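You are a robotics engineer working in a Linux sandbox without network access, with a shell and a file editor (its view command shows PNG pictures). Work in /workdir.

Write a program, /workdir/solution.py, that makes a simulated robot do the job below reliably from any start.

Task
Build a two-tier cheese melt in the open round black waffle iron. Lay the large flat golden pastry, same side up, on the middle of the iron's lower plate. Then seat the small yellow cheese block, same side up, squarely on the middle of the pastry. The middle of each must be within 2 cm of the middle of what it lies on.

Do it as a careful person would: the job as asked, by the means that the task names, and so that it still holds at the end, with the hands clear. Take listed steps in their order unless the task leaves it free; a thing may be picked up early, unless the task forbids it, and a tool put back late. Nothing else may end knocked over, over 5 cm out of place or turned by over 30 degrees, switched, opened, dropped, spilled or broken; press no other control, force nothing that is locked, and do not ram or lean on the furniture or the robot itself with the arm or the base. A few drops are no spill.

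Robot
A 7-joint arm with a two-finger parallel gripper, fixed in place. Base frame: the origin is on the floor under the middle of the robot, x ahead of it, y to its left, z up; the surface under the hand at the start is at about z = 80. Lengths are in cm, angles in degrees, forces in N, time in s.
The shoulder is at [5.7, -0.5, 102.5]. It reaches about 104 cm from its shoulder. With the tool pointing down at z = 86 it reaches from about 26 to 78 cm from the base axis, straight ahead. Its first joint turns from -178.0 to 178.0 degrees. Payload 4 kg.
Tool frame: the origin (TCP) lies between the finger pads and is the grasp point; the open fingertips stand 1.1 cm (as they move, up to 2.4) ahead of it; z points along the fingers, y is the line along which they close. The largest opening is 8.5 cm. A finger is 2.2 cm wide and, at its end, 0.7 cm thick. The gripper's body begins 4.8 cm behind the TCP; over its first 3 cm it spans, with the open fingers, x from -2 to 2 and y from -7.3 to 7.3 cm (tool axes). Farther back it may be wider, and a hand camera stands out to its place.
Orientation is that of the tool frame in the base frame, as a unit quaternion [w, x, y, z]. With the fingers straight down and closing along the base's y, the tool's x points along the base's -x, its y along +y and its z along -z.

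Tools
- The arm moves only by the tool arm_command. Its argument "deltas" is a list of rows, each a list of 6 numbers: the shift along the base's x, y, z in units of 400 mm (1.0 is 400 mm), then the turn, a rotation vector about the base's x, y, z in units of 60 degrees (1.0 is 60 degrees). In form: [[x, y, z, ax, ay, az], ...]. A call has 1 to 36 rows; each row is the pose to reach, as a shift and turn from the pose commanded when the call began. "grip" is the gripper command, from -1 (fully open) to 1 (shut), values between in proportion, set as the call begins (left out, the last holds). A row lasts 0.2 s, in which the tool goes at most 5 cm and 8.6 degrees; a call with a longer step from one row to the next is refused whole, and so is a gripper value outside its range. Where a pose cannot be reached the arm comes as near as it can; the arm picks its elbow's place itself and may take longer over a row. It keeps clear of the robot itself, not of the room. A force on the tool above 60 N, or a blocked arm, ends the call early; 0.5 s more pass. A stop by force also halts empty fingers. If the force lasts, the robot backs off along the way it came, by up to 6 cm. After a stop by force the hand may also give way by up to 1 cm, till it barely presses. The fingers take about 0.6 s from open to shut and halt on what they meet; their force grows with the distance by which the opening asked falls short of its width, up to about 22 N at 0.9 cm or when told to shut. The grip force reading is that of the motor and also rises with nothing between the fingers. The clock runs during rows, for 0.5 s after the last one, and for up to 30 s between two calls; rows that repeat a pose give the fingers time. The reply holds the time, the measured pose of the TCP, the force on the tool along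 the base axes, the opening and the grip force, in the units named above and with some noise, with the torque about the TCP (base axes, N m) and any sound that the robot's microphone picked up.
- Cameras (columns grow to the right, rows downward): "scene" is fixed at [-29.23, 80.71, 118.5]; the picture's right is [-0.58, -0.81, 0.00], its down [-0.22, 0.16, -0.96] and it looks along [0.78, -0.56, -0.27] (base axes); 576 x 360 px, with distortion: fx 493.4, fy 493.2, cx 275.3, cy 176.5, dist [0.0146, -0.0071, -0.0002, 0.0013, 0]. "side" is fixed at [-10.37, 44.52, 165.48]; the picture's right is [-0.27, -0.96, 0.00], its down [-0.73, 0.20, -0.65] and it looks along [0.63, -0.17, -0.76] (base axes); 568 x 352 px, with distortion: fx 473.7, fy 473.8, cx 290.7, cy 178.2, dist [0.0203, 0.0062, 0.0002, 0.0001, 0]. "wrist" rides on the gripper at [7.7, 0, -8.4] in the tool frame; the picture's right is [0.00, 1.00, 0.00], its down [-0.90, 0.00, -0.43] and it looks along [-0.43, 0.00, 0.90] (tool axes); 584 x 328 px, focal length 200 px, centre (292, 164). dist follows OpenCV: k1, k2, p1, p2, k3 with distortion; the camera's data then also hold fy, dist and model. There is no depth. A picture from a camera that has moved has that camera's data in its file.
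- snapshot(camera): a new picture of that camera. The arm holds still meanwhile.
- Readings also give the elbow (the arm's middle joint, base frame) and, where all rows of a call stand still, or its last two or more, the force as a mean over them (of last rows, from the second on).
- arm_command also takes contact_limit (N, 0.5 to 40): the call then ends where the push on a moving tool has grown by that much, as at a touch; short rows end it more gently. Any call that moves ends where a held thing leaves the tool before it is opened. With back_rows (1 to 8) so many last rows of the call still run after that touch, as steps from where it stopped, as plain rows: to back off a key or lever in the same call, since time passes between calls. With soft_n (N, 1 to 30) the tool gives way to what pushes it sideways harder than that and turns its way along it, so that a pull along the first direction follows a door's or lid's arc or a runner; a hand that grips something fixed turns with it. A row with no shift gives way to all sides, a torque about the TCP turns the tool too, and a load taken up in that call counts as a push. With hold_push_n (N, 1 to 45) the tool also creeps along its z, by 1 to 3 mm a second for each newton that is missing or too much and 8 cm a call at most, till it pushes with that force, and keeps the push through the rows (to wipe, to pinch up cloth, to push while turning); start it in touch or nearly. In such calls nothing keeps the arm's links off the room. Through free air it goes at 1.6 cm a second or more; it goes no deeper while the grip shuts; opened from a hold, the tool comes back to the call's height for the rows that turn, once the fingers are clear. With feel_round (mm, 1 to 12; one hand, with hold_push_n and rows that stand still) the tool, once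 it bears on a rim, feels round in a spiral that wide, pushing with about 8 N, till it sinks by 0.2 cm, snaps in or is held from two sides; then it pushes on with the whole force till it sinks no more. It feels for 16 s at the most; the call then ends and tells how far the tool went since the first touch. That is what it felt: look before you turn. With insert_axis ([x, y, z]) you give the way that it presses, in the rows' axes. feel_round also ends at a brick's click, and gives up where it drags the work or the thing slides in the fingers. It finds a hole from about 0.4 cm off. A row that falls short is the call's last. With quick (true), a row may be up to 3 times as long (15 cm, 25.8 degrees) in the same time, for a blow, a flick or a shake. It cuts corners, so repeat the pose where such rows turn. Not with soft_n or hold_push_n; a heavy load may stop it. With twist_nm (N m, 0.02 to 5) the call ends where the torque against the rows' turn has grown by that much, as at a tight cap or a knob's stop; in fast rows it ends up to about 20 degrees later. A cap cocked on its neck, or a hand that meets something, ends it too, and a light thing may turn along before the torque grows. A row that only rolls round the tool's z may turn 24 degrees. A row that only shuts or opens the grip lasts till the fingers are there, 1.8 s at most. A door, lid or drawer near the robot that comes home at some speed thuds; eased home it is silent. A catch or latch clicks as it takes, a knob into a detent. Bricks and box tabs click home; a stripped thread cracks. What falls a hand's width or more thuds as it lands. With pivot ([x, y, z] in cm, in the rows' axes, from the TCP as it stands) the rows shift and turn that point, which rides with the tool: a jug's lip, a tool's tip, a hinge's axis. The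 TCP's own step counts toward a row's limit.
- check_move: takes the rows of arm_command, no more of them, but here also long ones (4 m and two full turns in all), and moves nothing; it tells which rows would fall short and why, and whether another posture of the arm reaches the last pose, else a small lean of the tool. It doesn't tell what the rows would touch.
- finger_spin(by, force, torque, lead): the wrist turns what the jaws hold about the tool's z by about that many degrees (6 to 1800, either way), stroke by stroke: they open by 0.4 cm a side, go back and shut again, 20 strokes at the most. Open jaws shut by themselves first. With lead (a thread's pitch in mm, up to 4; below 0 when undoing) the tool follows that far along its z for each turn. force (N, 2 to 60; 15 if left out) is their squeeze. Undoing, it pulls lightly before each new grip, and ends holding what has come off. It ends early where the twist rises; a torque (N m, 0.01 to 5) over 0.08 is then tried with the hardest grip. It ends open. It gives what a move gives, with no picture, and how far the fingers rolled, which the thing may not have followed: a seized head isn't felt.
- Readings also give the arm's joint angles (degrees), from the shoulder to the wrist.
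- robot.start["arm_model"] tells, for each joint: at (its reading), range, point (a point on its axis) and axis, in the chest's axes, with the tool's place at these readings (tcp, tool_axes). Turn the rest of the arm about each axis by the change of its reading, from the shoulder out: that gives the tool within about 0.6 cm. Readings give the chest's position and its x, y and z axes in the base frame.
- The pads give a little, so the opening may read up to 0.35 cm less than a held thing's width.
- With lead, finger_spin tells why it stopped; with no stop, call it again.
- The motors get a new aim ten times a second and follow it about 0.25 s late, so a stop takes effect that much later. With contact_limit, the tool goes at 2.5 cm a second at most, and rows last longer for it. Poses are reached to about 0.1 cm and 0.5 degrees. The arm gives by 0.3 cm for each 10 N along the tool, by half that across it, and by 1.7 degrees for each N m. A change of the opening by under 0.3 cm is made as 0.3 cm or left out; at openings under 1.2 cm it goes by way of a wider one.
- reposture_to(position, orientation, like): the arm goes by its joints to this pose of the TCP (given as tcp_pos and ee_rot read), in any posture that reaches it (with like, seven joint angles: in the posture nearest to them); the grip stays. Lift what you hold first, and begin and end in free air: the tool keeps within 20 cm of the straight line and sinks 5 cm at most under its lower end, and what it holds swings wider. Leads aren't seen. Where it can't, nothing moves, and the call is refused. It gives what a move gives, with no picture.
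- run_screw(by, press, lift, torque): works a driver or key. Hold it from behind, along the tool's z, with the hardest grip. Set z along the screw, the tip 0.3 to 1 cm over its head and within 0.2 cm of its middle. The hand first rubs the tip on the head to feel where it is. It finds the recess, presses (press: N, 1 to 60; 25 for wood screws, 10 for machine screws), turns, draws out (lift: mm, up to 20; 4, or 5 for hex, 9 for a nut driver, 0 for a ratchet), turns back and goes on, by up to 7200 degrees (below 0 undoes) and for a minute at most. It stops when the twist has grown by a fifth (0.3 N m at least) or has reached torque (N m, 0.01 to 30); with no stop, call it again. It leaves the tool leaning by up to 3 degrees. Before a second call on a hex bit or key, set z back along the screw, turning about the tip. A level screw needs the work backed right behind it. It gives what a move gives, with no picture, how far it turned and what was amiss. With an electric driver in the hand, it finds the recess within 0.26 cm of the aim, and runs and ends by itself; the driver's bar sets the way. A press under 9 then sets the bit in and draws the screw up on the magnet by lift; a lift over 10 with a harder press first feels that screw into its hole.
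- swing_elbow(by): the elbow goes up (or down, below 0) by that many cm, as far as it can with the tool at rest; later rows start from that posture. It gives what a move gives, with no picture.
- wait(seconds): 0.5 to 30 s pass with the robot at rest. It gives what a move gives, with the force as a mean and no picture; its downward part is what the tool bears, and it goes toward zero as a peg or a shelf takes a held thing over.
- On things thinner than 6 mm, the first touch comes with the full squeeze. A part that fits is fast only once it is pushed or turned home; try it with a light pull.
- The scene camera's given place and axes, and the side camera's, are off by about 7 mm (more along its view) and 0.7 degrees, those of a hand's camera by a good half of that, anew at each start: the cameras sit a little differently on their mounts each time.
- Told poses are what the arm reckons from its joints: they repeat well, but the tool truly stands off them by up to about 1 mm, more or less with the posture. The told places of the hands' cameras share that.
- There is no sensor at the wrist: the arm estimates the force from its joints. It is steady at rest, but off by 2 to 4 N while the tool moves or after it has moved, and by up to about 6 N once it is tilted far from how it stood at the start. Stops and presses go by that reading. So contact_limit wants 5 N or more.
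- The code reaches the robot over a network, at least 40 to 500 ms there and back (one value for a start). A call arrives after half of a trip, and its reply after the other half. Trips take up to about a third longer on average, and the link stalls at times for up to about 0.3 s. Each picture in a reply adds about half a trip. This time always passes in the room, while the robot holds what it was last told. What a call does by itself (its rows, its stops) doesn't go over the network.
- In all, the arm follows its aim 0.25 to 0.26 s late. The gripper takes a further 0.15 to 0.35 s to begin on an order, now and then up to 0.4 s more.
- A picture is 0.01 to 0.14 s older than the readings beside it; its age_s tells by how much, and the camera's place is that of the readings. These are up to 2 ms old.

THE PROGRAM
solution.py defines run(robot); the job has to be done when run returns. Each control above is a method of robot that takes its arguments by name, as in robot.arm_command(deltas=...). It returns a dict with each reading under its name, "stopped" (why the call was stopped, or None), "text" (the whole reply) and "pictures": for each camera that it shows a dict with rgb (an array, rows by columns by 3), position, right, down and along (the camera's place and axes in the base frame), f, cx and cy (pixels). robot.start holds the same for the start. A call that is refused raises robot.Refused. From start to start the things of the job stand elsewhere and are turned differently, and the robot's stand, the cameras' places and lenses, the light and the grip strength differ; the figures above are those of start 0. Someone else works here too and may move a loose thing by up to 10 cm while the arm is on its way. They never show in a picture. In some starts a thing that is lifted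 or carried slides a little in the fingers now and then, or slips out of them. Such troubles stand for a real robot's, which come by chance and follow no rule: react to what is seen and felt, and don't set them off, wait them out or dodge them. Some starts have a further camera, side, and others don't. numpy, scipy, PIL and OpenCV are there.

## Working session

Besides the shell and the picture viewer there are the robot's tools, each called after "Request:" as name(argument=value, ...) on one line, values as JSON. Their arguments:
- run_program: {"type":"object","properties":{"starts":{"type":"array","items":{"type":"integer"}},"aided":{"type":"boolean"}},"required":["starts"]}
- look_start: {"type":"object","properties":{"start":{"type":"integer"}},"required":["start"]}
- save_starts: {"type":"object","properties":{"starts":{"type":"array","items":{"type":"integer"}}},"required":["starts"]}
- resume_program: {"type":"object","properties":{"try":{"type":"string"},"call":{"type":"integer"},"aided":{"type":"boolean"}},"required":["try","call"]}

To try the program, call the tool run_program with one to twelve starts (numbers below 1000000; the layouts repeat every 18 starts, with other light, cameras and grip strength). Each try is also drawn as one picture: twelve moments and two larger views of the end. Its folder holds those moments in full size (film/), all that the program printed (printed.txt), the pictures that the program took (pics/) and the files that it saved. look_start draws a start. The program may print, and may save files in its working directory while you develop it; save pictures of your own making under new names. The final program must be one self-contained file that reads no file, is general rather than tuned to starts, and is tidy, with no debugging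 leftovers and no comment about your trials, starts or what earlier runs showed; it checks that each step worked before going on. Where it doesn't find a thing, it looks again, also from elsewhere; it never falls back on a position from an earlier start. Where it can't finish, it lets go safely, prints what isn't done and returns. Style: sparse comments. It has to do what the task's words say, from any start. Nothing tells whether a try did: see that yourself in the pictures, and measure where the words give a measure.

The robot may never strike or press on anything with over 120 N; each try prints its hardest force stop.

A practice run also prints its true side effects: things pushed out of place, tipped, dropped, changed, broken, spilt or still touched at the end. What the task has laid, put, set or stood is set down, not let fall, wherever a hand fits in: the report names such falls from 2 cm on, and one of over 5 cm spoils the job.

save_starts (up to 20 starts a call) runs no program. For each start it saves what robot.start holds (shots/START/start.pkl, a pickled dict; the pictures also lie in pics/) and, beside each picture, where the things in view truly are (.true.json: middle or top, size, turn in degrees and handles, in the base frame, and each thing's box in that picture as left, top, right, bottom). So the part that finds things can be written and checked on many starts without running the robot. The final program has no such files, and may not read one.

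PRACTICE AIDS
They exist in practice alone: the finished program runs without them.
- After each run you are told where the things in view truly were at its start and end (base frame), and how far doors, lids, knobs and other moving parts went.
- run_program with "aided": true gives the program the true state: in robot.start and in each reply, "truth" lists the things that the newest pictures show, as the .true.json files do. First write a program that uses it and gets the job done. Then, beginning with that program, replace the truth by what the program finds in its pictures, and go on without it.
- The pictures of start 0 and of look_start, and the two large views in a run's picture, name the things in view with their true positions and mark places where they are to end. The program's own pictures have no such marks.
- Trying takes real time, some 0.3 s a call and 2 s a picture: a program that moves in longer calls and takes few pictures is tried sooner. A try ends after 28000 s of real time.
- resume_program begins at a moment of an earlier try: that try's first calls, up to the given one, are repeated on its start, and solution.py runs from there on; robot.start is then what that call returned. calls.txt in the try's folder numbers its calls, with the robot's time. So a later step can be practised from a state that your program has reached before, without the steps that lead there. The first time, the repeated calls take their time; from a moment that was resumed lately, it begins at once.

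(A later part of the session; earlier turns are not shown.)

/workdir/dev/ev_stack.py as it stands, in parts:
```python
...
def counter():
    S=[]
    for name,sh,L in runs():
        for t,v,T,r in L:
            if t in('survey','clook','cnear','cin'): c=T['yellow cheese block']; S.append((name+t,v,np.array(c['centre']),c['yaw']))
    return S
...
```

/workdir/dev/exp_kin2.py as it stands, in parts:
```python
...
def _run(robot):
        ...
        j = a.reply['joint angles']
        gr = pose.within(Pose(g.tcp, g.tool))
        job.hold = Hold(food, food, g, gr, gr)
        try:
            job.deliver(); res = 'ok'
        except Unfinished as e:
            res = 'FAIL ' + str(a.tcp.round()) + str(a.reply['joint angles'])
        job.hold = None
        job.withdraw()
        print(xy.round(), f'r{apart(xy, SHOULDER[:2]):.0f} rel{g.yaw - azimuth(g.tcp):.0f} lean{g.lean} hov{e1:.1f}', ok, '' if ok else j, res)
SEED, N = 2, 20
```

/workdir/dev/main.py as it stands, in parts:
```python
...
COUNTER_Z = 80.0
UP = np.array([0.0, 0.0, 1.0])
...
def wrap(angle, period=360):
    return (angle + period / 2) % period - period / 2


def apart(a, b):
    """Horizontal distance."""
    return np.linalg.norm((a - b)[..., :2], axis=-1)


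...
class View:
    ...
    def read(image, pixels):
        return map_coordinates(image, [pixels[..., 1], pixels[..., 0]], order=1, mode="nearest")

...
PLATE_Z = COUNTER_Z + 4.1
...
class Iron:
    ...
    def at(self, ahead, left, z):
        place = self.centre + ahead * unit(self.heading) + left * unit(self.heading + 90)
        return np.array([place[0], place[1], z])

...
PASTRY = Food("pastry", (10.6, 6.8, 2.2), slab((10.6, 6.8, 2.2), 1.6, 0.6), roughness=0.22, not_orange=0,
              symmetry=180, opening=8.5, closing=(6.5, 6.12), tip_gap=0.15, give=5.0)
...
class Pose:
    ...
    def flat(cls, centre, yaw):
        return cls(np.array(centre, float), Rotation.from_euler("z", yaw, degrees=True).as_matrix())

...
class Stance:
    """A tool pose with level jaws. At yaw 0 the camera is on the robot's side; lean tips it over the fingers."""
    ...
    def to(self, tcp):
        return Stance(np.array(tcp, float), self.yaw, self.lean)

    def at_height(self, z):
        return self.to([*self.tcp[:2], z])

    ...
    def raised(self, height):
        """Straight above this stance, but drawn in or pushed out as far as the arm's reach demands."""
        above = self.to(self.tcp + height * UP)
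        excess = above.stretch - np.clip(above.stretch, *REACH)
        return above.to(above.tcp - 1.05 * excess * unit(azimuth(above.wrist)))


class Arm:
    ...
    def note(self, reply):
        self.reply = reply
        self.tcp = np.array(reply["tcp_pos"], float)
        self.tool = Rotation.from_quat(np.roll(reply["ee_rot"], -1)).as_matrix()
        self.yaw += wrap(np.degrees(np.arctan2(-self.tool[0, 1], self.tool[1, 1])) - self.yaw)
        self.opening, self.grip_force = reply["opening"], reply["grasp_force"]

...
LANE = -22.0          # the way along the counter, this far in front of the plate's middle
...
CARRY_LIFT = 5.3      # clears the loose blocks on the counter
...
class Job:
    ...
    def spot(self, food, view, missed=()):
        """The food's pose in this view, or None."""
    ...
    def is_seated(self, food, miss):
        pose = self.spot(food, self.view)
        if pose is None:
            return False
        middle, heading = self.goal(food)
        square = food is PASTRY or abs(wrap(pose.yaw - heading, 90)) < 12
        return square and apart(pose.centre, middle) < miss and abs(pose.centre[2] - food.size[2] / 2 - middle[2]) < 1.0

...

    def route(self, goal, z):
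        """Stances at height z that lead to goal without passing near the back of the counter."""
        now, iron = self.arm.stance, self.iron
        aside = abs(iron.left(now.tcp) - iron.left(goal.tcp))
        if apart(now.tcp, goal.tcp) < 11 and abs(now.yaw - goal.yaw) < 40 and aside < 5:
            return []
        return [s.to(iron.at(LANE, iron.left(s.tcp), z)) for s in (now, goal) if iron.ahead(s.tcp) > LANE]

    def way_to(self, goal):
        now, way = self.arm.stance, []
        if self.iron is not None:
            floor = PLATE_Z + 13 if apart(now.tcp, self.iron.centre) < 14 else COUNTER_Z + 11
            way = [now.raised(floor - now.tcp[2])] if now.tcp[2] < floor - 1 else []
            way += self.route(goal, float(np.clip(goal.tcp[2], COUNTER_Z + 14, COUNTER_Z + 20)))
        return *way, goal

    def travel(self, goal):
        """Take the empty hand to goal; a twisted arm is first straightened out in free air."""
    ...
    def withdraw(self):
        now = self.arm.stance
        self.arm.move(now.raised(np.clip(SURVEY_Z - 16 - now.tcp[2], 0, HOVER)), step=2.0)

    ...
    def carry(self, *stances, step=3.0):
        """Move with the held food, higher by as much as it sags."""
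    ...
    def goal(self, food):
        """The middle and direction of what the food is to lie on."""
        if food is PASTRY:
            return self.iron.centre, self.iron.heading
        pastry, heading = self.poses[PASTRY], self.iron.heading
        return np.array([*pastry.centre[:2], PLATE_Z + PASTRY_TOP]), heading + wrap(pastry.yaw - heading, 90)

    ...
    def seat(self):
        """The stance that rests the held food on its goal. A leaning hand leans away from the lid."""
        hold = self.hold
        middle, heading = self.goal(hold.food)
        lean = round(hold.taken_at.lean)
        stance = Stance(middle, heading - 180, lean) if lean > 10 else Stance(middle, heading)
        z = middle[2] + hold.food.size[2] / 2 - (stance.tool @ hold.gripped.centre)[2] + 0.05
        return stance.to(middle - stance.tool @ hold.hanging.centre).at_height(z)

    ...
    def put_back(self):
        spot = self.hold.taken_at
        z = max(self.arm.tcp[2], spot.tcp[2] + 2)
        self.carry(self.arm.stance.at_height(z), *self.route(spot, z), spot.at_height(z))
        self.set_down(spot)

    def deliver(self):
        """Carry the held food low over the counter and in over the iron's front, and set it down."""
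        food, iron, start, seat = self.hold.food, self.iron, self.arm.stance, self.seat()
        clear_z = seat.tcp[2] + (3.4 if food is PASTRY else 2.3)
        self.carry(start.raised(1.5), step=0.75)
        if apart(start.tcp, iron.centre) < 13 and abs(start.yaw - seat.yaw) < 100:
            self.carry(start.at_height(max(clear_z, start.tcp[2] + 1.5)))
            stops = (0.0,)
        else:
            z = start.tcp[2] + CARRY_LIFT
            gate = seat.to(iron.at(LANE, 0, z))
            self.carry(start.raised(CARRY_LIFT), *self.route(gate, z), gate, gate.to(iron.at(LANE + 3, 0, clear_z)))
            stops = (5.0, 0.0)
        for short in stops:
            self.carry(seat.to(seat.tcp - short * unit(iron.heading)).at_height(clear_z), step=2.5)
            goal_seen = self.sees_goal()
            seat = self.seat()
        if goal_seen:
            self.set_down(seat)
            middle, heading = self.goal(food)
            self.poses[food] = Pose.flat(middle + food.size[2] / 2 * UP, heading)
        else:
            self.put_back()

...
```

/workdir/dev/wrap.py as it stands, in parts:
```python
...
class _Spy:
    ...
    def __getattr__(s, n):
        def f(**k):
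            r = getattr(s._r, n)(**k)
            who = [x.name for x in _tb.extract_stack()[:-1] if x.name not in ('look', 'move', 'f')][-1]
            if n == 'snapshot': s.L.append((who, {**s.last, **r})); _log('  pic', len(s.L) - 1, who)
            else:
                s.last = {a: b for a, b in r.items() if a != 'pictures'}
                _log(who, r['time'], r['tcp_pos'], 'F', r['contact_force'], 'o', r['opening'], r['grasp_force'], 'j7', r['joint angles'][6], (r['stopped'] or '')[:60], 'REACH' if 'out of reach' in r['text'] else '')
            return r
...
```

Request:
resume_program(try="049_start13", call=93)

```text
start 13: the program ran to its end; ended at 214 s after 4 calls; force stops 0; side effects: none; picture: runs/050_start13/film.png
truly, at the start (base frame, cm): cheese pastry middle [30.6, 69.4, 81.1], turned -90.0 degrees; waffle iron plate top [58.5, 26.5, 84.1], turned -90.0 degrees; yellow cheese block middle [31.8, 33.1, 81.7], turned -34.0 degrees; party grill middle [56.5, -4.0, 84.6], turned -86.0 degrees; waffle iron lid middle [67.9, 26.5, 95.5], turned to 84.0 degrees (shut 0.0, open 84.0); grill tray middle [52.2, -4.1, 82.2], slid to 0.0 (shut 0.0, open 19.0); white cheese piece middle [30.0, 14.0, 81.5], turned -90.0 degrees; waffle iron middle [57.9, 26.5, 83.0], turned -90.0 degrees
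truly, at the end (base frame, cm): cheese pastry middle [28.0, 63.3, 81.1], turned -86.0 degrees; waffle iron plate top [58.5, 26.5, 84.1], turned -90.0 degrees; yellow cheese block middle [31.8, 33.1, 81.7], turned -34.0 degrees; waffle iron middle [57.9, 26.5, 83.0], turned -90.0 degrees; waffle iron lid middle [67.9, 26.5, 95.5], turned to 84.0 degrees (shut 0.0, open 84.0); olives pail middle [61.0, 46.8, 87.5], turned -28.0 degrees; olive tongs arm middle [59.7, 48.5, 88.8], turned to -0.0 degrees (shut 0.0, open 7.0); olive tongs middle [61.6, 50.4, 90.7], turned -85.0 degrees; white cheese piece middle [30.0, 14.0, 81.5], turned -90.0 degrees; party grill middle [56.5, -4.0, 84.6], turned -86.0 degrees; grill tray middle [52.2, -4.1, 82.2], slid to 0.0 (shut 0.0, open 19.0); waffle iron cord middle [56.3, 24.5, 56.5]; waffle iron plug middle [28.8, 28.5, 55.1], turned 115.0 degrees; grill plug middle [26.6, 14.5, 59.3], turned -116.0 degrees
truly, parts that move: waffle iron lid turns from 0 (shut) to 84 (open) degrees: 84 at the start, 84 to 84 on the way, 84 at the end; grill tray slides from 0 (shut) to 190 (open) mm: 0 at the start, 0 to 0 on the way, 0 at the end; olive tongs arm turns from 0 (shut) to 7 (open) degrees: -0 at the start, -0 to -0 on the way, -0 at the end
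start [36.7 26.  88. ] [111.7, 35.0, 64.8, 136.4, 2.0, 3.8, -59.1] [-2.19, 23.21, 136.57] 209.1 chest axes: [[1.0, 0.0, 0.0], [0.0, 1.0, 0.0], [0.0, 0.0, 1.0]]
False
moved [36.7 26.  88. ] [111.7, 35.0, 64.8, 136.4, 2.0, 3.8, -59.1] [-2.19, 23.21, 136.57] 210.0 chest axes: [[1.0, 0.0, 0.0], [0.0, 1.0, 0.0], [0.0, 0.0, 1.0]]
swung [36.7 26.  88. ] [111.7, 35.0, 64.8, 136.4, 2.0, 3.8, -59.1] [-2.19, 23.21, 136.57] 210.9 chest axes: [[1.0, 0.0, 0.0], [0.0, 1.0, 0.0], [0.0, 0.0, 1.0]]
False
moved [36.7 26.  88. ] [111.7, 35.0, 64.8, 136.4, 2.0, 3.8, -59.1] [-2.19, 23.21, 136.57] 211.8 chest axes: [[1.0, 0.0, 0.0], [0.0, 1.0, 0.0], [0.0, 0.0, 1.0]]
True
moved [53.8 25.9 90.1] [71.4, 32.6, 41.9, 116.4, 15.8, 7.3, -54.3] [13.99, 21.59, 137.69] 213.5 chest axes: [[1.0, 0.0, 0.0], [0.0, 1.0, 0.0], [0.0, 0.0, 1.0]]
```

```bash
cd /workdir && cat > dev/exp_sing.py <<'EOF'

def run(robot):
    a = Arm(robot); a.yaw = -180 + wrap(a.yaw + 180)
    def s(tag): print(tag, a.tcp.round(1), a.reply['joint angles'], a.reply['elbow'], a.reply['stopped'], '|', a.reply['text'].split('time:')[0][:400].replace('\n', ' '))
    print(robot.start['text'][:700])
    for d in ((3,0,2),(3,0,0),(0,0,2),(1,0,0.7),(3,0,0.4),(0,2,0),(0,-2,0),(0,0,-1),(-1,0,0)):
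        r = robot.check_move(deltas=[[*(np.array(d)/40).tolist(),0,0,0]])
        print(d, r['text'][:330].replace('\n',' '))
    a.note(robot.swing_elbow(by=15)); s('swung')
    a.note(robot.swing_elbow(by=-3)); s('swung')
EOF
cat dev/main.py dev/exp_sing.py > solution.py
```

```text
(no output)
```

Request:
resume_program(try="049_start13", call=93)

```text
start 13: the program ran to its end; ended at 213 s after 11 calls; force stops 0; side effects: none; picture: runs/051_start13/film.png
truly, at the start (base frame, cm): cheese pastry middle [30.6, 69.4, 81.1], turned -90.0 degrees; waffle iron plate top [58.5, 26.5, 84.1], turned -90.0 degrees; yellow cheese block middle [31.8, 33.1, 81.7], turned -34.0 degrees; party grill middle [56.5, -4.0, 84.6], turned -86.0 degrees; waffle iron lid middle [67.9, 26.5, 95.5], turned to 84.0 degrees (shut 0.0, open 84.0); grill tray middle [52.2, -4.1, 82.2], slid to 0.0 (shut 0.0, open 19.0); white cheese piece middle [30.0, 14.0, 81.5], turned -90.0 degrees; waffle iron middle [57.9, 26.5, 83.0], turned -90.0 degrees
truly, at the end (base frame, cm): cheese pastry middle [28.0, 63.3, 81.1], turned -86.0 degrees; waffle iron plate top [58.5, 26.5, 84.1], turned -90.0 degrees; yellow cheese block middle [31.8, 33.1, 81.7], turned -34.0 degrees; white cheese piece middle [30.0, 14.0, 81.5], turned -90.0 degrees; waffle iron middle [57.9, 26.5, 83.0], turned -90.0 degrees; olives pail middle [61.0, 46.8, 87.5], turned -28.0 degrees; waffle iron lid middle [67.9, 26.5, 95.5], turned to 84.0 degrees (shut 0.0, open 84.0); olive tongs arm middle [59.7, 48.5, 88.8], turned to -0.0 degrees (shut 0.0, open 7.0); grill plug middle [26.6, 14.5, 59.3], turned -116.0 degrees; waffle iron plug middle [28.8, 28.5, 55.1], turned 115.0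 degrees; grill tray middle [52.2, -4.1, 82.2], slid to 0.0 (shut 0.0, open 19.0); olive tongs middle [61.6, 50.4, 90.7], turned -85.0 degrees; party grill middle [56.5, -4.0, 84.6], turned -86.0 degrees; waffle iron cord middle [56.3, 24.5, 56.5]
truly, parts that move: waffle iron lid turns from 0 (shut) to 84 (open) degrees: 84 at the start, 84 to 84 on the way, 84 at the end; grill tray slides from 0 (shut) to 190 (open) mm: 0 at the start, 0 to 0 on the way, 0 at the end; olive tongs arm turns from 0 (shut) to 7 (open) degrees: -0 at the start, -0 to -0 on the way, -0 at the end
time: 209.1
tcp_pos: [36.74, 25.97, 88.02]
ee_rot: [-0.003, 0.945, 0.008, 0.328]
contact_force: [-0.1, 1.7, 0.1]
moment: [-0.14, 0.24, -0.23]
opening: 8.51
grasp_force: 0.0
joint angles: [111.7, 35.0, 64.8, 136.4, 2.0, 3.8, -59.1]
elbow: [-2.19, 23.21, 136.57]
out of reach, approached as far as the arm can: row 1 (row 1: the arm would meet the robot's body; short by 1.5 cm and 0.0 degrees)
joints allow a turn about the tool's z of: [10.0, 0.0]
chest position: [-0.01, 0.01, 102.48]
chest axes: [[1.0, 0.0, 0.0], [0.0, 1.0, 0.0], [0.0, 0.0, 1.0]]
(3, 0, 2) would fall short: row 1 (row 1: the arm would meet the robot's body; short by 3.6 cm and 0.0 degrees; another posture of the arm reaches the last pose)
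(3, 0, 0) every row is in reach
(0, 0, 2) would fall short: row 1 (row 1: the arm would meet the robot's body; short by 2.0 cm and 0.0 degrees; another posture of the arm reaches the last pose)
(1, 0, 0.7) would fall short: row 1 (row 1: the arm would meet the robot's body; short by 1.2 cm and 0.0 degrees; another posture of the arm reaches the last pose)
(3, 0, 0.4) every row is in reach
(0, 2, 0) every row is in reach
(0, -2, 0) would fall short: row 1 (row 1: the arm would meet the robot's body; short by 2.0 cm and 0.0 degrees; another posture of the arm reaches the last pose)
(0, 0, -1) every row is in reach
(-1, 0, 0) would fall short: row 1 (row 1: the arm would meet the robot's body; short by 1.0 cm and 0.0 degrees; another posture of the arm reaches the last pose)
swung [36.7 26.  88. ] [111.7, 35.0, 64.8, 136.4, 2.0, 3.8, -59.1] [-2.19, 23.21, 136.57] None | 
swung [36.7 26.  88. ] [111.7, 35.0, 64.8, 136.4, 2.0, 3.8, -59.1] [-2.19, 23.21, 136.57] None |
```

```bash
cd /workdir && python3 - <<'EOF'
p='dev/main.py'; s=open(p).read()
def rep(a,b):
    global s
    assert s.count(a)==1,(a,s.count(a)); s=s.replace(a,b)
rep('''    def route(self, goal, z):
        """Stances at height z that lead to goal without passing near the back of the counter."""
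        now, iron = self.arm.stance, self.iron
''','''    def route(self, now, goal, z):
        """Stances at height z that lead to goal without passing near the back of the counter."""
        iron = self.iron
''')
rep('''            floor = PLATE_Z + 13 if apart(now.tcp, self.iron.centre) < 14 else COUNTER_Z + 11
            way = [now.raised(floor - now.tcp[2])] if now.tcp[2] < floor - 1 else []
            way += self.route(goal, float(np.clip(goal.tcp[2], COUNTER_Z + 14, COUNTER_Z + 20)))
''','''            over_iron = apart(now.tcp, self.iron.centre) < 14
            floor = PLATE_Z + 13 if over_iron else COUNTER_Z + 11
            way = [now.raised(floor - now.tcp[2])] if now.tcp[2] < floor - 1 else []
            leaving = Stance(now.tcp, now.yaw) if over_iron else now
            way += self.route(leaving, goal, float(np.clip(goal.tcp[2], COUNTER_Z + 14, COUNTER_Z + 20)))
''')
rep('''        """The stance that rests the held food on its goal. A leaning hand leans away from the lid."""
        hold = self.hold
        middle, heading = self.goal(hold.food)
        lean = round(hold.taken_at.lean)
        stance = Stance(middle, heading - 180, lean) if lean > 10 else Stance(middle, heading)
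''','''        """The stance that rests the held food on its goal. A leaning hand leans to the right, away from the lid."""
        hold = self.hold
        middle, heading = self.goal(hold.food)
        stance = Stance(middle, heading)
        if hold.taken_at.lean > 10:
            slant = -120 if hold.food is PASTRY else wrap(heading - self.iron.heading + 150, 90) - 150
            stance = Stance(middle, self.iron.heading + slant, round(hold.taken_at.lean))
''')
rep('''        spot = self.hold.taken_at
        z = max(self.arm.tcp[2], spot.tcp[2] + 2)
        self.carry(self.arm.stance.at_height(z), *self.route(spot, z), spot.at_height(z))
''','''        now, spot = self.arm.stance, self.hold.taken_at
        z = max(now.tcp[2], spot.tcp[2] + 2)
        self.carry(now.at_height(z), *self.route(now, spot, z), spot.at_height(z))
''')
rep('''            gate = seat.to(iron.at(LANE, 0, z))
            self.carry(start.raised(CARRY_LIFT), *self.route(gate, z), gate, gate.to(iron.at(LANE + 3, 0, clear_z)))
''','''            gate = Stance(iron.at(LANE, 0, z), iron.heading - 90 if seat.lean else seat.yaw, seat.lean)
            self.carry(start.raised(CARRY_LIFT), *self.route(start, gate, z), gate)
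            self.carry(gate.to(iron.at(LANE + 3, 0, clear_z)))
''')
rep('''            middle, heading = self.goal(food)
            self.poses[food] = Pose.flat(middle + food.size[2] / 2 * UP, heading)
''','''            self.poses[food] = Pose.flat(self.goal(food)[0] + food.size[2] / 2 * UP, seat.yaw)
''')
open(p,'w').write(s)

s=open('dev/wrap.py').read()
s=s.replace("""'j7', r['joint angles'][6], ""","""'j', [round(j) for j in r['joint angles']], 'el', [round(j) for j in r['elbow']], """)
open('dev/wrap.py','w').write(s)

s=open('dev/exp_kin2.py').read()
s=s.replace("        job.withdraw()\n","        job.withdraw()\n        over = Stance(job.iron.at(-2, 0, PLATE_Z + 16), job.iron.heading); job.travel(over); res += f' insp{np.linalg.norm(a.tcp - over.tcp):.1f}'\n")
open('dev/exp_kin2.py','w').write(s)
EOF
grep -n "self.route(" dev/main.py; cat dev/lg.sh; cat dev/main.py dev/wrap.py dev/exp_kin2.py > solution.py
```

```text
826:            way += self.route(leaving, goal, float(np.clip(goal.tcp[2], COUNTER_Z + 14, COUNTER_Z + 20)))
1007:        self.carry(now.at_height(z), *self.route(now, spot, z), spot.at_height(z))
1021:            self.carry(start.raised(CARRY_LIFT), *self.route(start, gate, z), gate)
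#!/bin/bash
cut -c1-175 /workdir/runs/$1/log.txt | sed -E 's/np.float(64|32)//g; s/stopped in row ([0-9]+): the held thing left.*/LEFT\1/; s/stopped in row ([0-9]+): the force on.*/TOUCH\1/; s/Stance\(tcp=array//; s/([0-9]\.[0-9]{2})[0-9]+/\1/g' | sed -n "${2:-1},${3:-400}p"
```

Request:
run_program(starts=[13])

```text
start 13: the program ran to its end; ended at 590 s after 245 calls; force stops 0; side effects: none; picture: runs/052_start13/film.png
truly, at the start (base frame, cm): cheese pastry middle [30.6, 69.4, 81.1], turned -90.0 degrees; waffle iron plate top [58.5, 26.5, 84.1], turned -90.0 degrees; yellow cheese block middle [31.8, 33.1, 81.7], turned -34.0 degrees; party grill middle [56.5, -4.0, 84.6], turned -86.0 degrees; waffle iron lid middle [67.9, 26.5, 95.5], turned to 84.0 degrees (shut 0.0, open 84.0); grill tray middle [52.2, -4.1, 82.2], slid to 0.0 (shut 0.0, open 19.0); white cheese piece middle [30.0, 14.0, 81.5], turned -90.0 degrees; waffle iron middle [57.9, 26.5, 83.0], turned -90.0 degrees
truly, at the end (base frame, cm): cheese pastry middle [30.6, 69.4, 81.1], turned -90.0 degrees; waffle iron plate top [58.5, 26.5, 84.1], turned -90.0 degrees; yellow cheese block middle [31.8, 33.1, 81.7], turned -34.0 degrees; waffle iron lid middle [67.9, 26.5, 95.5], turned to 84.0 degrees (shut 0.0, open 84.0); waffle iron middle [57.9, 26.5, 83.0], turned -90.0 degrees; olive tongs arm middle [59.7, 48.5, 88.8], turned to -0.0 degrees (shut 0.0, open 7.0); olives pail middle [61.0, 46.8, 87.5], turned -28.0 degrees; olive tongs middle [61.6, 50.4, 90.7], turned -85.0 degrees; party grill middle [56.5, -4.0, 84.6], turned -86.0 degrees; white cheese piece middle [30.0, 14.0, 81.5], turned -90.0 degrees; grill tray middle [52.2, -4.1,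 82.2], slid to 0.0 (shut 0.0, open 19.0); waffle iron cord middle [56.3, 24.5, 56.5]
truly, parts that move: waffle iron lid turns from 0 (shut) to 84 (open) degrees: 84 at the start, 84 to 84 on the way, 84 at the end; grill tray slides from 0 (shut) to 190 (open) mm: 0 at the start, 0 to 0 on the way, 0 at the end; olive tongs arm turns from 0 (shut) to 7 (open) degrees: -0 at the start, -0 to -0 on the way, -0 at the end
[32. 73.] r78 rel-145 lean30 hov0.1 True  ok insp0.1
[27. 79.] r81 rel-154 lean30 hov0.0 True  ok insp0.1
[30. 69.] r73 rel-172 lean30 hov0.1 True  ok insp0.1
[44. 78.] r87 rel-172 lean30 hov0.1 True  ok insp0.1
[37. 80.] r86 rel-163 lean30 hov0.1 True  ok insp0.1
[43. 85.] r93 rel-147 lean54 hov0.1 True  ok insp0.1
[36. 71.] r77 rel-165 lean30 hov0.1 True  ok insp0.1
[39. 84.] r90 rel-144 lean54 hov0.1 True  ok insp0.1
[34. 85.] r89 rel-163 lean38 hov0.1 True  ok insp0.1
[45. 70.] r80 rel-171 lean30 hov0.1 True  ok insp0.0
[30. 84.] r87 rel-155 lean38 hov0.1 True  ok insp0.1
[49. 80.] r91 rel-156 lean46 hov0.0 True  ok insp0.2
[39. 79.] r86 rel-139 lean38 hov0.1 True  ok insp0.1
[37. 84.] r90 rel-154 lean46 hov0.1 True  ok insp0.1
[49. 77.] r88 rel-141 lean46 hov0.1 True  ok insp0.1
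[34. 77.] r82 rel-174 lean30 hov0.1 True  ok insp0.1
[27. 69.] r72 rel-153 lean30 hov0.1 True  ok insp0.1
[38. 84.] r90 rel-142 lean54 hov0.1 True  ok insp0.1
[36. 86.] r90 rel-156 lean46 hov0.1 True  ok insp0.1
[47. 75.] r86 rel-167 lean30 hov0.1 True  ok insp0.0
```

```bash
cd /workdir && cat > dev/jstats.py <<'EOF'
import re,sys,glob,numpy as np
J=[];E=[];n=0
for f in glob.glob(f'/workdir/runs/{sys.argv[1]}_*/log.txt'):
    for l in open(f):
        m=re.search(r" j (\[.*?\]) el (\[.*?\])",l)
        if m: J.append(eval(m.group(1))); E.append(eval(m.group(2)))
        if 'REACH' in l or l.startswith('untwist'): print(f.split('/')[-2],l[:170].strip())
J=np.array(J);E=np.array(E)
print(J.min(0),J.max(0)); print(E.min(0),E.max(0)); print(E[np.argsort(E[:,0])[:5]])
EOF
python3 dev/jstats.py 052; cat dev/main.py dev/wrap.py > solution.py
```

```text
052_start13 untwist 348.3 [40.31, 40.5, 109.53] F [0.5, 0.2, 1.7] o 8.51 0.0 j [50, 2, 3, 121, 116, -4, -76] el [7, 1, 145]
052_start13 untwist 352.6 [39.82, 39.06, 111.4] F [0.7, 1.3, 3.8] o 8.51 0.1 j [62, 2, -4, 120, 78, 30, -8] el [7, 1, 144]
052_start13 untwist 356.9 [37.14, 35.61, 113.57] F [0.7, 0.2, -0.9] o 8.51 0.0 j [61, 6, -9, 96, 39, 63, 61] el [9, 4, 144]
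052_start13 untwist 361.2 [33.03, 32.04, 115.93] F [1.9, -0.3, -0.8] o 8.51 0.0 j [47, 15, -4, 68, 1, 97, 129] el [14, 8, 143]
[ -45  -15 -104   13  -65  -37 -147] [ 64  88   6 131 158 104 154]
[ -1 -29 105] [ 43  35 145]
[[ -1  -8 143]
 [  7   1 145]
 [  7   1 144]
 [  9   4 144]
 [ 14   8 143]]
```

Request:
run_program(starts=[331,333,334,335,336,337,338,339,340,341,342,343])

```text
start 331: the program ran to its end; ended at 106 s after 75 calls; force stops 0; side effects: none; picture: runs/053_start331/film.png
truly, at the start (base frame, cm): cheese pastry middle [37.9, 45.1, 81.1], turned -90.0 degrees; waffle iron plate top [58.5, 21.5, 84.1], turned -90.0 degrees; yellow cheese block middle [26.1, 25.8, 81.7], turned -138.0 degrees; white cheese piece middle [30.0, 9.0, 81.5], turned -90.0 degrees; waffle iron lid middle [67.9, 21.5, 95.5], turned to 84.0 degrees (shut 0.0, open 84.0); party grill middle [56.5, -9.0, 84.6], turned -86.0 degrees; waffle iron middle [57.8, 21.5, 83.0], turned -90.0 degrees; grill tray middle [52.2, -9.0, 82.2], slid to 0.0 (shut 0.0, open 19.0)
truly, at the end (base frame, cm): cheese pastry middle [58.7, 21.6, 85.2], turned 1.0 degrees; waffle iron plate top [58.5, 21.5, 84.1], turned -90.0 degrees; yellow cheese block middle [58.4, 21.7, 87.9], turned -179.0 degrees; waffle iron lid middle [67.9, 21.5, 95.5], turned to 84.0 degrees (shut 0.0, open 84.0); waffle iron middle [57.8, 21.5, 83.0], turned -90.0 degrees; olive tongs arm middle [59.7, 43.5, 88.8], turned to -0.0 degrees (shut 0.0, open 7.0); olives pail middle [61.0, 41.8, 87.5], turned -28.0 degrees; white cheese piece middle [30.0, 9.0, 81.5], turned -90.0 degrees; olive tongs middle [61.6, 45.4, 90.7], turned -85.0 degrees; party grill middle [56.5,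 -9.0, 84.6], turned -86.0 degrees; grill tray middle [52.2, -9.0, 82.2], slid to 0.0 (shut 0.0, open 19.0)
truly, parts that move: waffle iron lid turns from 0 (shut) to 84 (open) degrees: 84 at the start, 84 to 84 on the way, 84 at the end; grill tray slides from 0 (shut) to 190 (open) mm: 0 at the start, 0 to 0 on the way, 0 at the end; olive tongs arm turns from 0 (shut) to 7 (open) degrees: -0 at the start, -0 to -0 on the way, -0 at the end
The pastry is in place.
The cheese block is in place.

start 333: the program ran to its end; ended at 159 s after 106 calls; force stops 0; side effects: none; picture: runs/053_start333/film.png
truly, at the start (base frame, cm): cheese pastry middle [36.8, 72.6, 81.1], turned -90.0 degrees; waffle iron plate top [63.5, 26.5, 84.1], turned -90.0 degrees; yellow cheese block middle [34.7, 33.6, 81.7], turned -127.0 degrees
truly, at the end (base frame, cm): cheese pastry middle [63.4, 26.4, 85.2], turned -119.0 degrees; waffle iron plate top [63.5, 26.5, 84.1], turned -90.0 degrees; yellow cheese block middle [63.4, 26.3, 87.9], turned -121.0 degrees; waffle iron lid middle [72.9, 26.5, 95.5], turned to 84.0 degrees (shut 0.0, open 84.0); waffle iron middle [62.9, 26.5, 83.0], turned -90.0 degrees; olive tongs arm middle [64.7, 48.5, 88.8], turned to -0.0 degrees (shut 0.0, open 7.0); olives pail middle [66.0, 46.8, 87.5], turned -28.0 degrees; white cheese piece middle [35.0, 14.0, 81.5], turned -90.0 degrees; olive tongs middle [66.6, 50.4, 90.7], turned -85.0 degrees; party grill middle [61.5, -4.0, 84.6], turned -86.0 degrees; grill tray middle [57.2, -4.1, 82.2], slid to 0.0 (shut 0.0, open 19.0)
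truly, parts that move: olive tongs arm turns from 0 (shut) to 7 (open) degrees: -0 at the start, -0 to -0 on the way, -0 at the end; waffle iron lid turns from 0 (shut) to 84 (open) degrees: 84 at the start, 84 to 84 on the way, 84 at the end; grill tray slides from 0 (shut) to 190 (open) mm: 0 at the start, 0 to 0 on the way, 0 at the end; pail handle turns from 0 (shut) to 234 (open) degrees: -0 at the start, -0 to -0 on the way, -0 at the end
Picking up again: the pastry slipped out of the fingers.
The pastry is in place.
The cheese block is in place.

start 334: the program ran to its end; ended at 126 s after 79 calls; force stops 0; side effects: none; picture: runs/053_start334/film.png
truly, at the start (base frame, cm): cheese pastry middle [52.2, 61.6, 81.1], turned -90.0 degrees; waffle iron plate top [63.5, 21.5, 84.1], turned -90.0 degrees; yellow cheese block middle [34.4, 28.0, 81.7], turned -97.0 degrees; white cheese piece middle [35.0, 9.0, 81.5], turned -90.0 degrees; party grill middle [61.5, -9.0, 84.6], turned -86.0 degrees; grill tray middle [57.2, -9.1, 82.2], slid to 0.0 (shut 0.0, open 19.0); waffle iron lid middle [72.9, 21.5, 95.5], turned to 84.0 degrees (shut 0.0, open 84.0); waffle iron middle [62.9, 21.5, 83.0], turned -90.0 degrees
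truly, at the end (base frame, cm): cheese pastry middle [63.4, 21.4, 85.2], turned -119.0 degrees; waffle iron plate top [63.5, 21.5, 84.1], turned -90.0 degrees; yellow cheese block middle [63.2, 21.5, 87.9], turned -120.0 degrees; waffle iron lid middle [72.9, 21.5, 95.5], turned to 84.0 degrees (shut 0.0, open 84.0); waffle iron middle [62.9, 21.5, 83.0], turned -90.0 degrees; olive tongs arm middle [64.7, 43.5, 88.8], turned to -0.0 degrees (shut 0.0, open 7.0); olives pail middle [66.0, 41.8, 87.5], turned -28.0 degrees; white cheese piece middle [35.0, 9.0, 81.5], turned -90.0 degrees; olive tongs middle [66.6, 45.4, 90.7], turned -85.0 degrees; party grill middle [61.5, -9.0, 84.6], turned -86.0 degrees; grill tray middle [57.2, -9.1, 82.2], slid to 0.0 (shut 0.0, open 19.0)
truly, parts that move: grill tray slides from 0 (shut) to 190 (open) mm: 0 at the start, 0 to 0 on the way, 0 at the end; waffle iron lid turns from 0 (shut) to 84 (open) degrees: 84 at the start, 84 to 84 on the way, 84 at the end; olive tongs arm turns from 0 (shut) to 7 (open) degrees: -0 at the start, -0 to -0 on the way, -0 at the end
The pastry is in place.
The cheese block is in place.

start 335: the program ran to its end; ended at 137 s after 120 calls; force stops 0; side effects: none; picture: runs/053_start335/film.png
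truly, at the start (base frame, cm): cheese pastry middle [32.7, 43.1, 81.1], turned -90.0 degrees; waffle iron plate top [58.5, 26.5, 84.1], turned -90.0 degrees; yellow cheese block middle [35.1, 31.5, 81.7], turned 132.0 degrees; waffle iron lid middle [67.9, 26.5, 95.5], turned to 84.0 degrees (shut 0.0, open 84.0); waffle iron middle [57.9, 26.5, 83.0], turned -90.0 degrees; olive tongs arm middle [59.7, 48.5, 88.8], turned to -0.0 degrees (shut 0.0, open 7.0); white cheese piece middle [30.0, 14.0, 81.5], turned -90.0 degrees; olives pail middle [61.0, 46.8, 87.5], turned -28.0 degrees; olive tongs middle [61.6, 50.4, 90.7], turned -85.0 degrees; party grill middle [56.5, -4.0, 84.6], turned -86.0 degrees; grill tray middle [52.2, -4.1, 82.2], slid to 0.0 (shut 0.0, open 19.0)
truly, at the end (base frame, cm): cheese pastry middle [58.6, 26.5, 85.2], turned 1.0 degrees; waffle iron plate top [58.5, 26.5, 84.1], turned -90.0 degrees; yellow cheese block middle [58.5, 26.5, 87.9], turned -178.0 degrees; waffle iron lid middle [67.9, 26.5, 95.5], turned to 84.0 degrees (shut 0.0, open 84.0); waffle iron middle [57.9, 26.5, 83.0], turned -90.0 degrees; olive tongs arm middle [59.7, 48.5, 88.8], turned to -0.0 degrees (shut 0.0, open 7.0); olives pail middle [61.0, 46.8, 87.5], turned -28.0 degrees; white cheese piece middle [30.0, 14.0, 81.5], turned -90.0 degrees; olive tongs middle [61.6, 50.4, 90.7], turned -85.0 degrees; party grill middle [56.5, -4.0, 84.6], turned -86.0 degrees; grill tray middle [52.2, -4.1, 82.2], slid to 0.0 (shut 0.0, open 19.0)
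truly, parts that move: waffle iron lid turns from 0 (shut) to 84 (open) degrees: 84 at the start, 84 to 84 on the way, 84 at the end; olive tongs arm turns from 0 (shut) to 7 (open) degrees: -0 at the start, -0 to -0 on the way, -0 at the end; grill tray slides from 0 (shut) to 190 (open) mm: 0 at the start, 0 to 0 on the way, 0 at the end
The pastry is in place.
The cheese block is in place.

start 336: the program ran to its end; ended at 133 s after 75 calls; force stops 0; side effects: none; picture: runs/053_start336/film.png
truly, at the start (base frame, cm): cheese pastry middle [45.4, 74.8, 81.1], turned -90.0 degrees; waffle iron plate top [63.5, 31.5, 84.1], turned -90.0 degrees; yellow cheese block middle [35.6, 41.7, 81.7], turned 145.0 degrees; white cheese piece middle [35.0, 19.0, 81.5], turned -90.0 degrees; waffle iron middle [62.8, 31.5, 83.0], turned -90.0 degrees; waffle iron lid middle [72.9, 31.5, 95.5], turned to 84.0 degrees (shut 0.0, open 84.0); olive tongs arm middle [64.7, 53.5, 88.8], turned to -0.0 degrees (shut 0.0, open 7.0); olives pail middle [66.0, 51.8, 87.5], turned -28.0 degrees; olive tongs middle [66.6, 55.4, 90.7], turned -85.0 degrees; grill tray middle [57.2, 1.0, 82.2], slid to 0.0 (shut 0.0, open 19.0)
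truly, at the end (base frame, cm): cheese pastry middle [63.6, 31.5, 85.2], turned -120.0 degrees; waffle iron plate top [63.5, 31.5, 84.1], turned -90.0 degrees; yellow cheese block middle [63.5, 31.6, 87.9], turned 150.0 degrees; waffle iron lid middle [72.9, 31.5, 95.5], turned to 84.0 degrees (shut 0.0, open 84.0); waffle iron middle [62.8, 31.5, 83.0], turned -90.0 degrees; olive tongs arm middle [64.7, 53.5, 88.8], turned to -0.0 degrees (shut 0.0, open 7.0); white cheese piece middle [35.0, 19.0, 81.5], turned -90.0 degrees; olives pail middle [66.0, 51.8, 87.5], turned -28.0 degrees; olive tongs middle [66.6, 55.4, 90.7], turned -85.0 degrees; party grill middle [61.5, 1.0, 84.6], turned -86.0 degrees; grill tray middle [57.2, 1.0, 82.2], slid to 0.0 (shut 0.0, open 19.0)
truly, parts that move: waffle iron lid turns from 0 (shut) to 84 (open) degrees: 84 at the start, 84 to 84 on the way, 84 at the end; olive tongs arm turns from 0 (shut) to 7 (open) degrees: -0 at the start, -0 to -0 on the way, -0 at the end; grill tray slides from 0 (shut) to 190 (open) mm: 0 at the start, 0 to 0 on the way, 0 at the end; pail handle turns from 0 (shut) to 234 (open) degrees: -0 at the start, -0 to -0 on the way, -0 at the end; tongs arm turns from 0 (shut) to 15 (open) degrees: -0 at the start, -0 to -0 on the way, -0 at the end
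The pastry is in place.
The cheese block is in place.

start 337: the program ran to its end; ended at 92 s after 74 calls; force stops 0; side effects: none; picture: runs/053_start337/film.png
truly, at the start (base frame, cm): cheese pastry middle [30.6, 69.4, 81.1], turned -90.0 degrees; waffle iron plate top [58.5, 26.5, 84.1], turned -90.0 degrees; yellow cheese block middle [31.8, 33.1, 81.7], turned -34.0 degrees; white cheese piece middle [30.0, 14.0, 81.5], turned -90.0 degrees; waffle iron middle [57.9, 26.5, 83.0], turned -90.0 degrees; waffle iron lid middle [67.9, 26.5, 95.5], turned to 84.0 degrees (shut 0.0, open 84.0); olive tongs arm middle [59.7, 48.5, 88.8], turned to -0.0 degrees (shut 0.0, open 7.0); olives pail middle [61.0, 46.8, 87.5], turned -28.0 degrees; olive tongs middle [61.6, 50.4, 90.7], turned -85.0 degrees
truly, at the end (base frame, cm): cheese pastry middle [58.6, 26.3, 85.2], turned -120.0 degrees; waffle iron plate top [58.5, 26.5, 84.1], turned -90.0 degrees; yellow cheese block middle [58.5, 26.4, 87.9], turned -32.0 degrees; waffle iron lid middle [67.9, 26.5, 95.5], turned to 84.0 degrees (shut 0.0, open 84.0); waffle iron middle [57.9, 26.5, 83.0], turned -90.0 degrees; olive tongs arm middle [59.7, 48.5, 88.8], turned to -0.0 degrees (shut 0.0, open 7.0); olives pail middle [61.0, 46.8, 87.5], turned -28.0 degrees; white cheese piece middle [30.0, 14.0, 81.5], turned -90.0 degrees; olive tongs middle [61.6, 50.4, 90.7], turned -85.0 degrees; party grill middle [56.5, -4.0, 84.6], turned -86.0 degrees; grill tray middle [52.2, -4.1, 82.2], slid to 0.0 (shut 0.0, open 19.0)
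truly, parts that move: waffle iron lid turns from 0 (shut) to 84 (open) degrees: 84 at the start, 84 to 84 on the way, 84 at the end; olive tongs arm turns from 0 (shut) to 7 (open) degrees: -0 at the start, -0 to -0 on the way, -0 at the end; grill tray slides from 0 (shut) to 190 (open) mm: 0 at the start, 0 to 0 on the way, 0 at the end; pail handle turns from 0 (shut) to 234 (open) degrees: -0 at the start, -0 to -0 on the way, -0 at the end
The pastry is in place.
The cheese block is in place.

start 338: the program ran to its end; ended at 109 s after 82 calls; force stops 0; side effects: none; picture: runs/053_start338/film.png
truly, at the start (base frame, cm): cheese pastry middle [39.8, 69.9, 81.1], turned -90.0 degrees; waffle iron plate top [58.5, 26.5, 84.1], turned -90.0 degrees; yellow cheese block middle [27.9, 35.3, 81.7], turned -60.0 degrees; white cheese piece middle [30.0, 14.0, 81.5], turned -90.0 degrees; waffle iron lid middle [67.9, 26.5, 95.5], turned to 84.0 degrees (shut 0.0, open 84.0); waffle iron middle [57.9, 26.5, 83.0], turned -90.0 degrees; olive tongs arm middle [59.7, 48.5, 88.8], turned to -0.0 degrees (shut 0.0, open 7.0); olive tongs middle [61.6, 50.4, 90.7], turned -85.0 degrees; olives pail middle [61.0, 46.8, 87.5], turned -28.0 degrees
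truly, at the end (base frame, cm): cheese pastry middle [58.4, 26.4, 85.2], turned -119.0 degrees; waffle iron plate top [58.5, 26.5, 84.1], turned -90.0 degrees; yellow cheese block middle [58.3, 26.4, 87.9], turned -30.0 degrees; waffle iron lid middle [67.9, 26.5, 95.5], turned to 84.0 degrees (shut 0.0, open 84.0); waffle iron middle [57.9, 26.5, 83.0], turned -90.0 degrees; olive tongs arm middle [59.7, 48.5, 88.8], turned to -0.0 degrees (shut 0.0, open 7.0); olives pail middle [61.0, 46.8, 87.5], turned -28.0 degrees; white cheese piece middle [30.0, 14.0, 81.5], turned -90.0 degrees; olive tongs middle [61.6, 50.4, 90.7], turned -85.0 degrees; party grill middle [56.5, -4.0, 84.6], turned -86.0 degrees; grill tray middle [52.2, -4.1, 82.2], slid to 0.0 (shut 0.0, open 19.0)
truly, parts that move: waffle iron lid turns from 0 (shut) to 84 (open) degrees: 84 at the start, 84 to 84 on the way, 84 at the end; olive tongs arm turns from 0 (shut) to 7 (open) degrees: -0 at the start, -0 to -0 on the way, -0 at the end; grill tray slides from 0 (shut) to 190 (open) mm: 0 at the start, 0 to 0 on the way, 0 at the end; pail handle turns from 0 (shut) to 234 (open) degrees: -0 at the start, -0 to -0 on the way, -0 at the end
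The pastry is in place.
The cheese block is in place.

start 339: the program ran to its end; ended at 109 s after 75 calls; force stops 0; side effects: none; picture: runs/053_start339/film.png
truly, at the start (base frame, cm): cheese pastry middle [34.7, 64.3, 81.1], turned -90.0 degrees; waffle iron plate top [58.5, 26.5, 84.1], turned -90.0 degrees; yellow cheese block middle [25.4, 34.2, 81.7], turned 164.0 degrees; party grill middle [56.5, -4.0, 84.6], turned -86.0 degrees; grill tray middle [52.2, -4.1, 82.2], slid to 0.0 (shut 0.0, open 19.0); white cheese piece middle [30.0, 14.0, 81.5], turned -90.0 degrees; waffle iron lid middle [67.9, 26.5, 95.5], turned to 84.0 degrees (shut 0.0, open 84.0); waffle iron middle [57.9, 26.5, 83.0], turned -90.0 degrees
truly, at the end (base frame, cm): cheese pastry middle [58.7, 26.4, 85.2], turned -120.0 degrees; waffle iron plate top [58.5, 26.5, 84.1], turned -90.0 degrees; yellow cheese block middle [58.7, 26.5, 87.9], turned 149.0 degrees; waffle iron lid middle [67.9, 26.5, 95.5], turned to 84.0 degrees (shut 0.0, open 84.0); waffle iron middle [57.9, 26.5, 83.0], turned -90.0 degrees; olive tongs arm middle [59.7, 48.5, 88.8], turned to -0.0 degrees (shut 0.0, open 7.0); olives pail middle [61.0, 46.8, 87.5], turned -28.0 degrees; white cheese piece middle [30.0, 14.0, 81.5], turned -90.0 degrees; olive tongs middle [61.6, 50.4, 90.7], turned -85.0 degrees; party grill middle [56.5, -4.0, 84.6], turned -86.0 degrees; grill tray middle [52.2, -4.1, 82.2], slid to 0.0 (shut 0.0, open 19.0)
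truly, parts that move: grill tray slides from 0 (shut) to 190 (open) mm: 0 at the start, 0 to 0 on the way, 0 at the end; waffle iron lid turns from 0 (shut) to 84 (open) degrees: 84 at the start, 84 to 84 on the way, 84 at the end; olive tongs arm turns from 0 (shut) to 7 (open) degrees: -0 at the start, -0 to -0 on the way, -0 at the end; pail handle turns from 0 (shut) to 234 (open) degrees: -0 at the start, -0 to -0 on the way, -0 at the end
The pastry is in place.
The cheese block is in place.

start 340: the program ran to its end; ended at 86 s after 71 calls; force stops 0; side effects: none; picture: runs/053_start340/film.png
truly, at the start (base frame, cm): cheese pastry middle [43.0, 50.9, 81.1], turned -90.0 degrees; waffle iron plate top [63.5, 26.5, 84.1], turned -90.0 degrees; yellow cheese block middle [41.9, 16.9, 81.7], turned -56.0 degrees; party grill middle [61.5, -4.0, 84.6], turned -86.0 degrees; grill tray middle [57.2, -4.1, 82.2], slid to 0.0 (shut 0.0, open 19.0); white cheese piece middle [35.0, 14.0, 81.5], turned -90.0 degrees; waffle iron lid middle [72.9, 26.5, 95.5], turned to 84.0 degrees (shut 0.0, open 84.0); waffle iron middle [62.9, 26.5, 83.0], turned -90.0 degrees
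truly, at the end (base frame, cm): cheese pastry middle [63.8, 26.6, 85.2], turned 2.0 degrees; waffle iron plate top [63.5, 26.5, 84.1], turned -90.0 degrees; yellow cheese block middle [63.5, 26.4, 87.9], turned 3.0 degrees; waffle iron lid middle [72.9, 26.5, 95.5], turned to 84.0 degrees (shut 0.0, open 84.0); waffle iron middle [62.9, 26.5, 83.0], turned -90.0 degrees; olive tongs arm middle [64.7, 48.5, 88.8], turned to -0.0 degrees (shut 0.0, open 7.0); white cheese piece middle [35.0, 14.0, 81.5], turned -90.0 degrees; olives pail middle [66.0, 46.8, 87.5], turned -28.0 degrees; olive tongs middle [66.6, 50.4, 90.7], turned -85.0 degrees; party grill middle [61.5, -4.0, 84.6], turned -86.0 degrees; grill tray middle [57.2, -4.1, 82.2], slid to 0.0 (shut 0.0, open 19.0)
truly, parts that move: grill tray slides from 0 (shut) to 190 (open) mm: 0 at the start, 0 to 0 on the way, 0 at the end; waffle iron lid turns from 0 (shut) to 84 (open) degrees: 84 at the start, 84 to 84 on the way, 84 at the end; olive tongs arm turns from 0 (shut) to 7 (open) degrees: -0 at the start, -0 to -0 on the way, -0 at the end
The pastry is in place.
The cheese block is in place.

start 341: the program ran to its end; ended at 102 s after 75 calls; force stops 0; side effects: none; picture: runs/053_start341/film.png
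truly, at the start (base frame, cm): cheese pastry middle [37.9, 76.4, 81.1], turned -90.0 degrees; waffle iron plate top [63.5, 31.5, 84.1], turned -90.0 degrees; yellow cheese block middle [42.8, 37.6, 81.7], turned -147.0 degrees; white cheese piece middle [35.0, 19.0, 81.5], turned -90.0 degrees
truly, at the end (base frame, cm): cheese pastry middle [63.7, 31.5, 85.2], turned -120.0 degrees; waffle iron plate top [63.5, 31.5, 84.1], turned -90.0 degrees; yellow cheese block middle [63.5, 31.5, 87.9], turned 149.0 degrees; waffle iron lid middle [72.9, 31.5, 95.5], turned to 84.0 degrees (shut 0.0, open 84.0); waffle iron middle [62.9, 31.5, 83.0], turned -90.0 degrees; olive tongs arm middle [64.7, 53.5, 88.8], turned to -0.0 degrees (shut 0.0, open 7.0); white cheese piece middle [35.0, 19.0, 81.5], turned -90.0 degrees; olives pail middle [66.0, 51.8, 87.5], turned -28.0 degrees; olive tongs middle [66.6, 55.4, 90.7], turned -85.0 degrees; party grill middle [61.5, 1.0, 84.6], turned -86.0 degrees; grill tray middle [57.2, 0.9, 82.2], slid to 0.0 (shut 0.0, open 19.0)
truly, parts that move: waffle iron lid turns from 0 (shut) to 84 (open) degrees: 84 at the start, 84 to 84 on the way, 84 at the end; olive tongs arm turns from 0 (shut) to 7 (open) degrees: -0 at the start, -0 to -0 on the way, -0 at the end; grill tray slides from 0 (shut) to 190 (open) mm: 0 at the start, 0 to 0 on the way, 0 at the end; pail handle turns from 0 (shut) to 234 (open) degrees: -0 at the start, -0 to -0 on the way, -0 at the end
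The pastry is in place.
The cheese block is in place.

start 342: the program ran to its end; ended at 117 s after 104 calls; force stops 0; side effects: none; picture: runs/053_start342/film.png
truly, at the start (base frame, cm): cheese pastry middle [42.9, 62.6, 81.1], turned -90.0 degrees; waffle iron plate top [58.5, 26.5, 84.1], turned -90.0 degrees; yellow cheese block middle [34.9, 22.7, 81.7], turned -2.0 degrees; party grill middle [56.5, -4.0, 84.6], turned -86.0 degrees; grill tray middle [52.2, -4.1, 82.2], slid to 0.0 (shut 0.0, open 19.0); white cheese piece middle [30.0, 14.0, 81.5], turned -90.0 degrees; waffle iron lid middle [67.9, 26.5, 95.5], turned to 84.0 degrees (shut 0.0, open 84.0); waffle iron middle [57.9, 26.5, 83.0], turned -90.0 degrees
truly, at the end (base frame, cm): cheese pastry middle [58.7, 26.6, 85.2], turned 0.0 degrees; waffle iron plate top [58.5, 26.5, 84.1], turned -90.0 degrees; yellow cheese block middle [58.4, 26.7, 87.9], turned 1.0 degrees; waffle iron lid middle [67.9, 26.5, 95.5], turned to 84.0 degrees (shut 0.0, open 84.0); waffle iron middle [57.9, 26.5, 83.0], turned -90.0 degrees; olive tongs arm middle [59.7, 48.5, 88.8], turned to -0.0 degrees (shut 0.0, open 7.0); olives pail middle [61.0, 46.8, 87.5], turned -28.0 degrees; white cheese piece middle [30.0, 14.0, 81.5], turned -90.0 degrees; olive tongs middle [61.6, 50.4, 90.7], turned -85.0 degrees; party grill middle [56.5, -4.0, 84.6], turned -86.0 degrees; grill tray middle [52.2, -4.1, 82.2], slid to 0.0 (shut 0.0, open 19.0)
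truly, parts that move: grill tray slides from 0 (shut) to 190 (open) mm: 0 at the start, 0 to 0 on the way, 0 at the end; waffle iron lid turns from 0 (shut) to 84 (open) degrees: 84 at the start, 84 to 84 on the way, 84 at the end; olive tongs arm turns from 0 (shut) to 7 (open) degrees: -0 at the start, -0 to -0 on the way, -0 at the end
Picking up again: the pastry slipped out of the fingers.
The pastry is in place.
The cheese block is in place.

start 343: the program ran to its end; ended at 95 s after 74 calls; force stops 0; side effects: none; picture: runs/053_start343/film.png
truly, at the start (base frame, cm): cheese pastry middle [33.0, 70.9, 81.1], turned -90.0 degrees; waffle iron plate top [63.5, 26.5, 84.1], turned -90.0 degrees; yellow cheese block middle [36.6, 35.1, 81.7], turned 14.0 degrees; white cheese piece middle [35.0, 14.0, 81.5], turned -90.0 degrees; waffle iron middle [62.9, 26.5, 83.0], turned -90.0 degrees; waffle iron lid middle [72.9, 26.5, 95.5], turned to 84.0 degrees (shut 0.0, open 84.0); olive tongs arm middle [64.7, 48.5, 88.8], turned to -0.0 degrees (shut 0.0, open 7.0); olives pail middle [66.0, 46.8, 87.5], turned -28.0 degrees; olive tongs middle [66.6, 50.4, 90.7], turned -85.0 degrees
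truly, at the end (base frame, cm): cheese pastry middle [63.7, 26.5, 85.2], turned 1.0 degrees; waffle iron plate top [63.5, 26.5, 84.1], turned -90.0 degrees; yellow cheese block middle [63.7, 26.5, 87.9], turned 2.0 degrees; waffle iron lid middle [72.9, 26.5, 95.5], turned to 84.0 degrees (shut 0.0, open 84.0); waffle iron middle [62.9, 26.5, 83.0], turned -90.0 degrees; olive tongs arm middle [64.7, 48.5, 88.8], turned to -0.0 degrees (shut 0.0, open 7.0); olives pail middle [66.0, 46.8, 87.5], turned -28.0 degrees; white cheese piece middle [35.0, 14.0, 81.5], turned -90.0 degrees; olive tongs middle [66.6, 50.4, 90.7], turned -85.0 degrees; party grill middle [61.5, -4.0, 84.6], turned -86.0 degrees; grill tray middle [57.2, -4.1, 82.2], slid to 0.0 (shut 0.0, open 19.0)
truly, parts that move: waffle iron lid turns from 0 (shut) to 84 (open) degrees: 84 at the start, 84 to 84 on the way, 84 at the end; olive tongs arm turns from 0 (shut) to 7 (open) degrees: -0 at the start, -0 to -0 on the way, -0 at the end; grill tray slides from 0 (shut) to 190 (open) mm: 0 at the start, 0 to 0 on the way, 0 at the end; pail handle turns from 0 (shut) to 234 (open) degrees: -0 at the start, -0 to -0 on the way, -0 at the end
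The pastry is in place.
The cheese block is in place.
```

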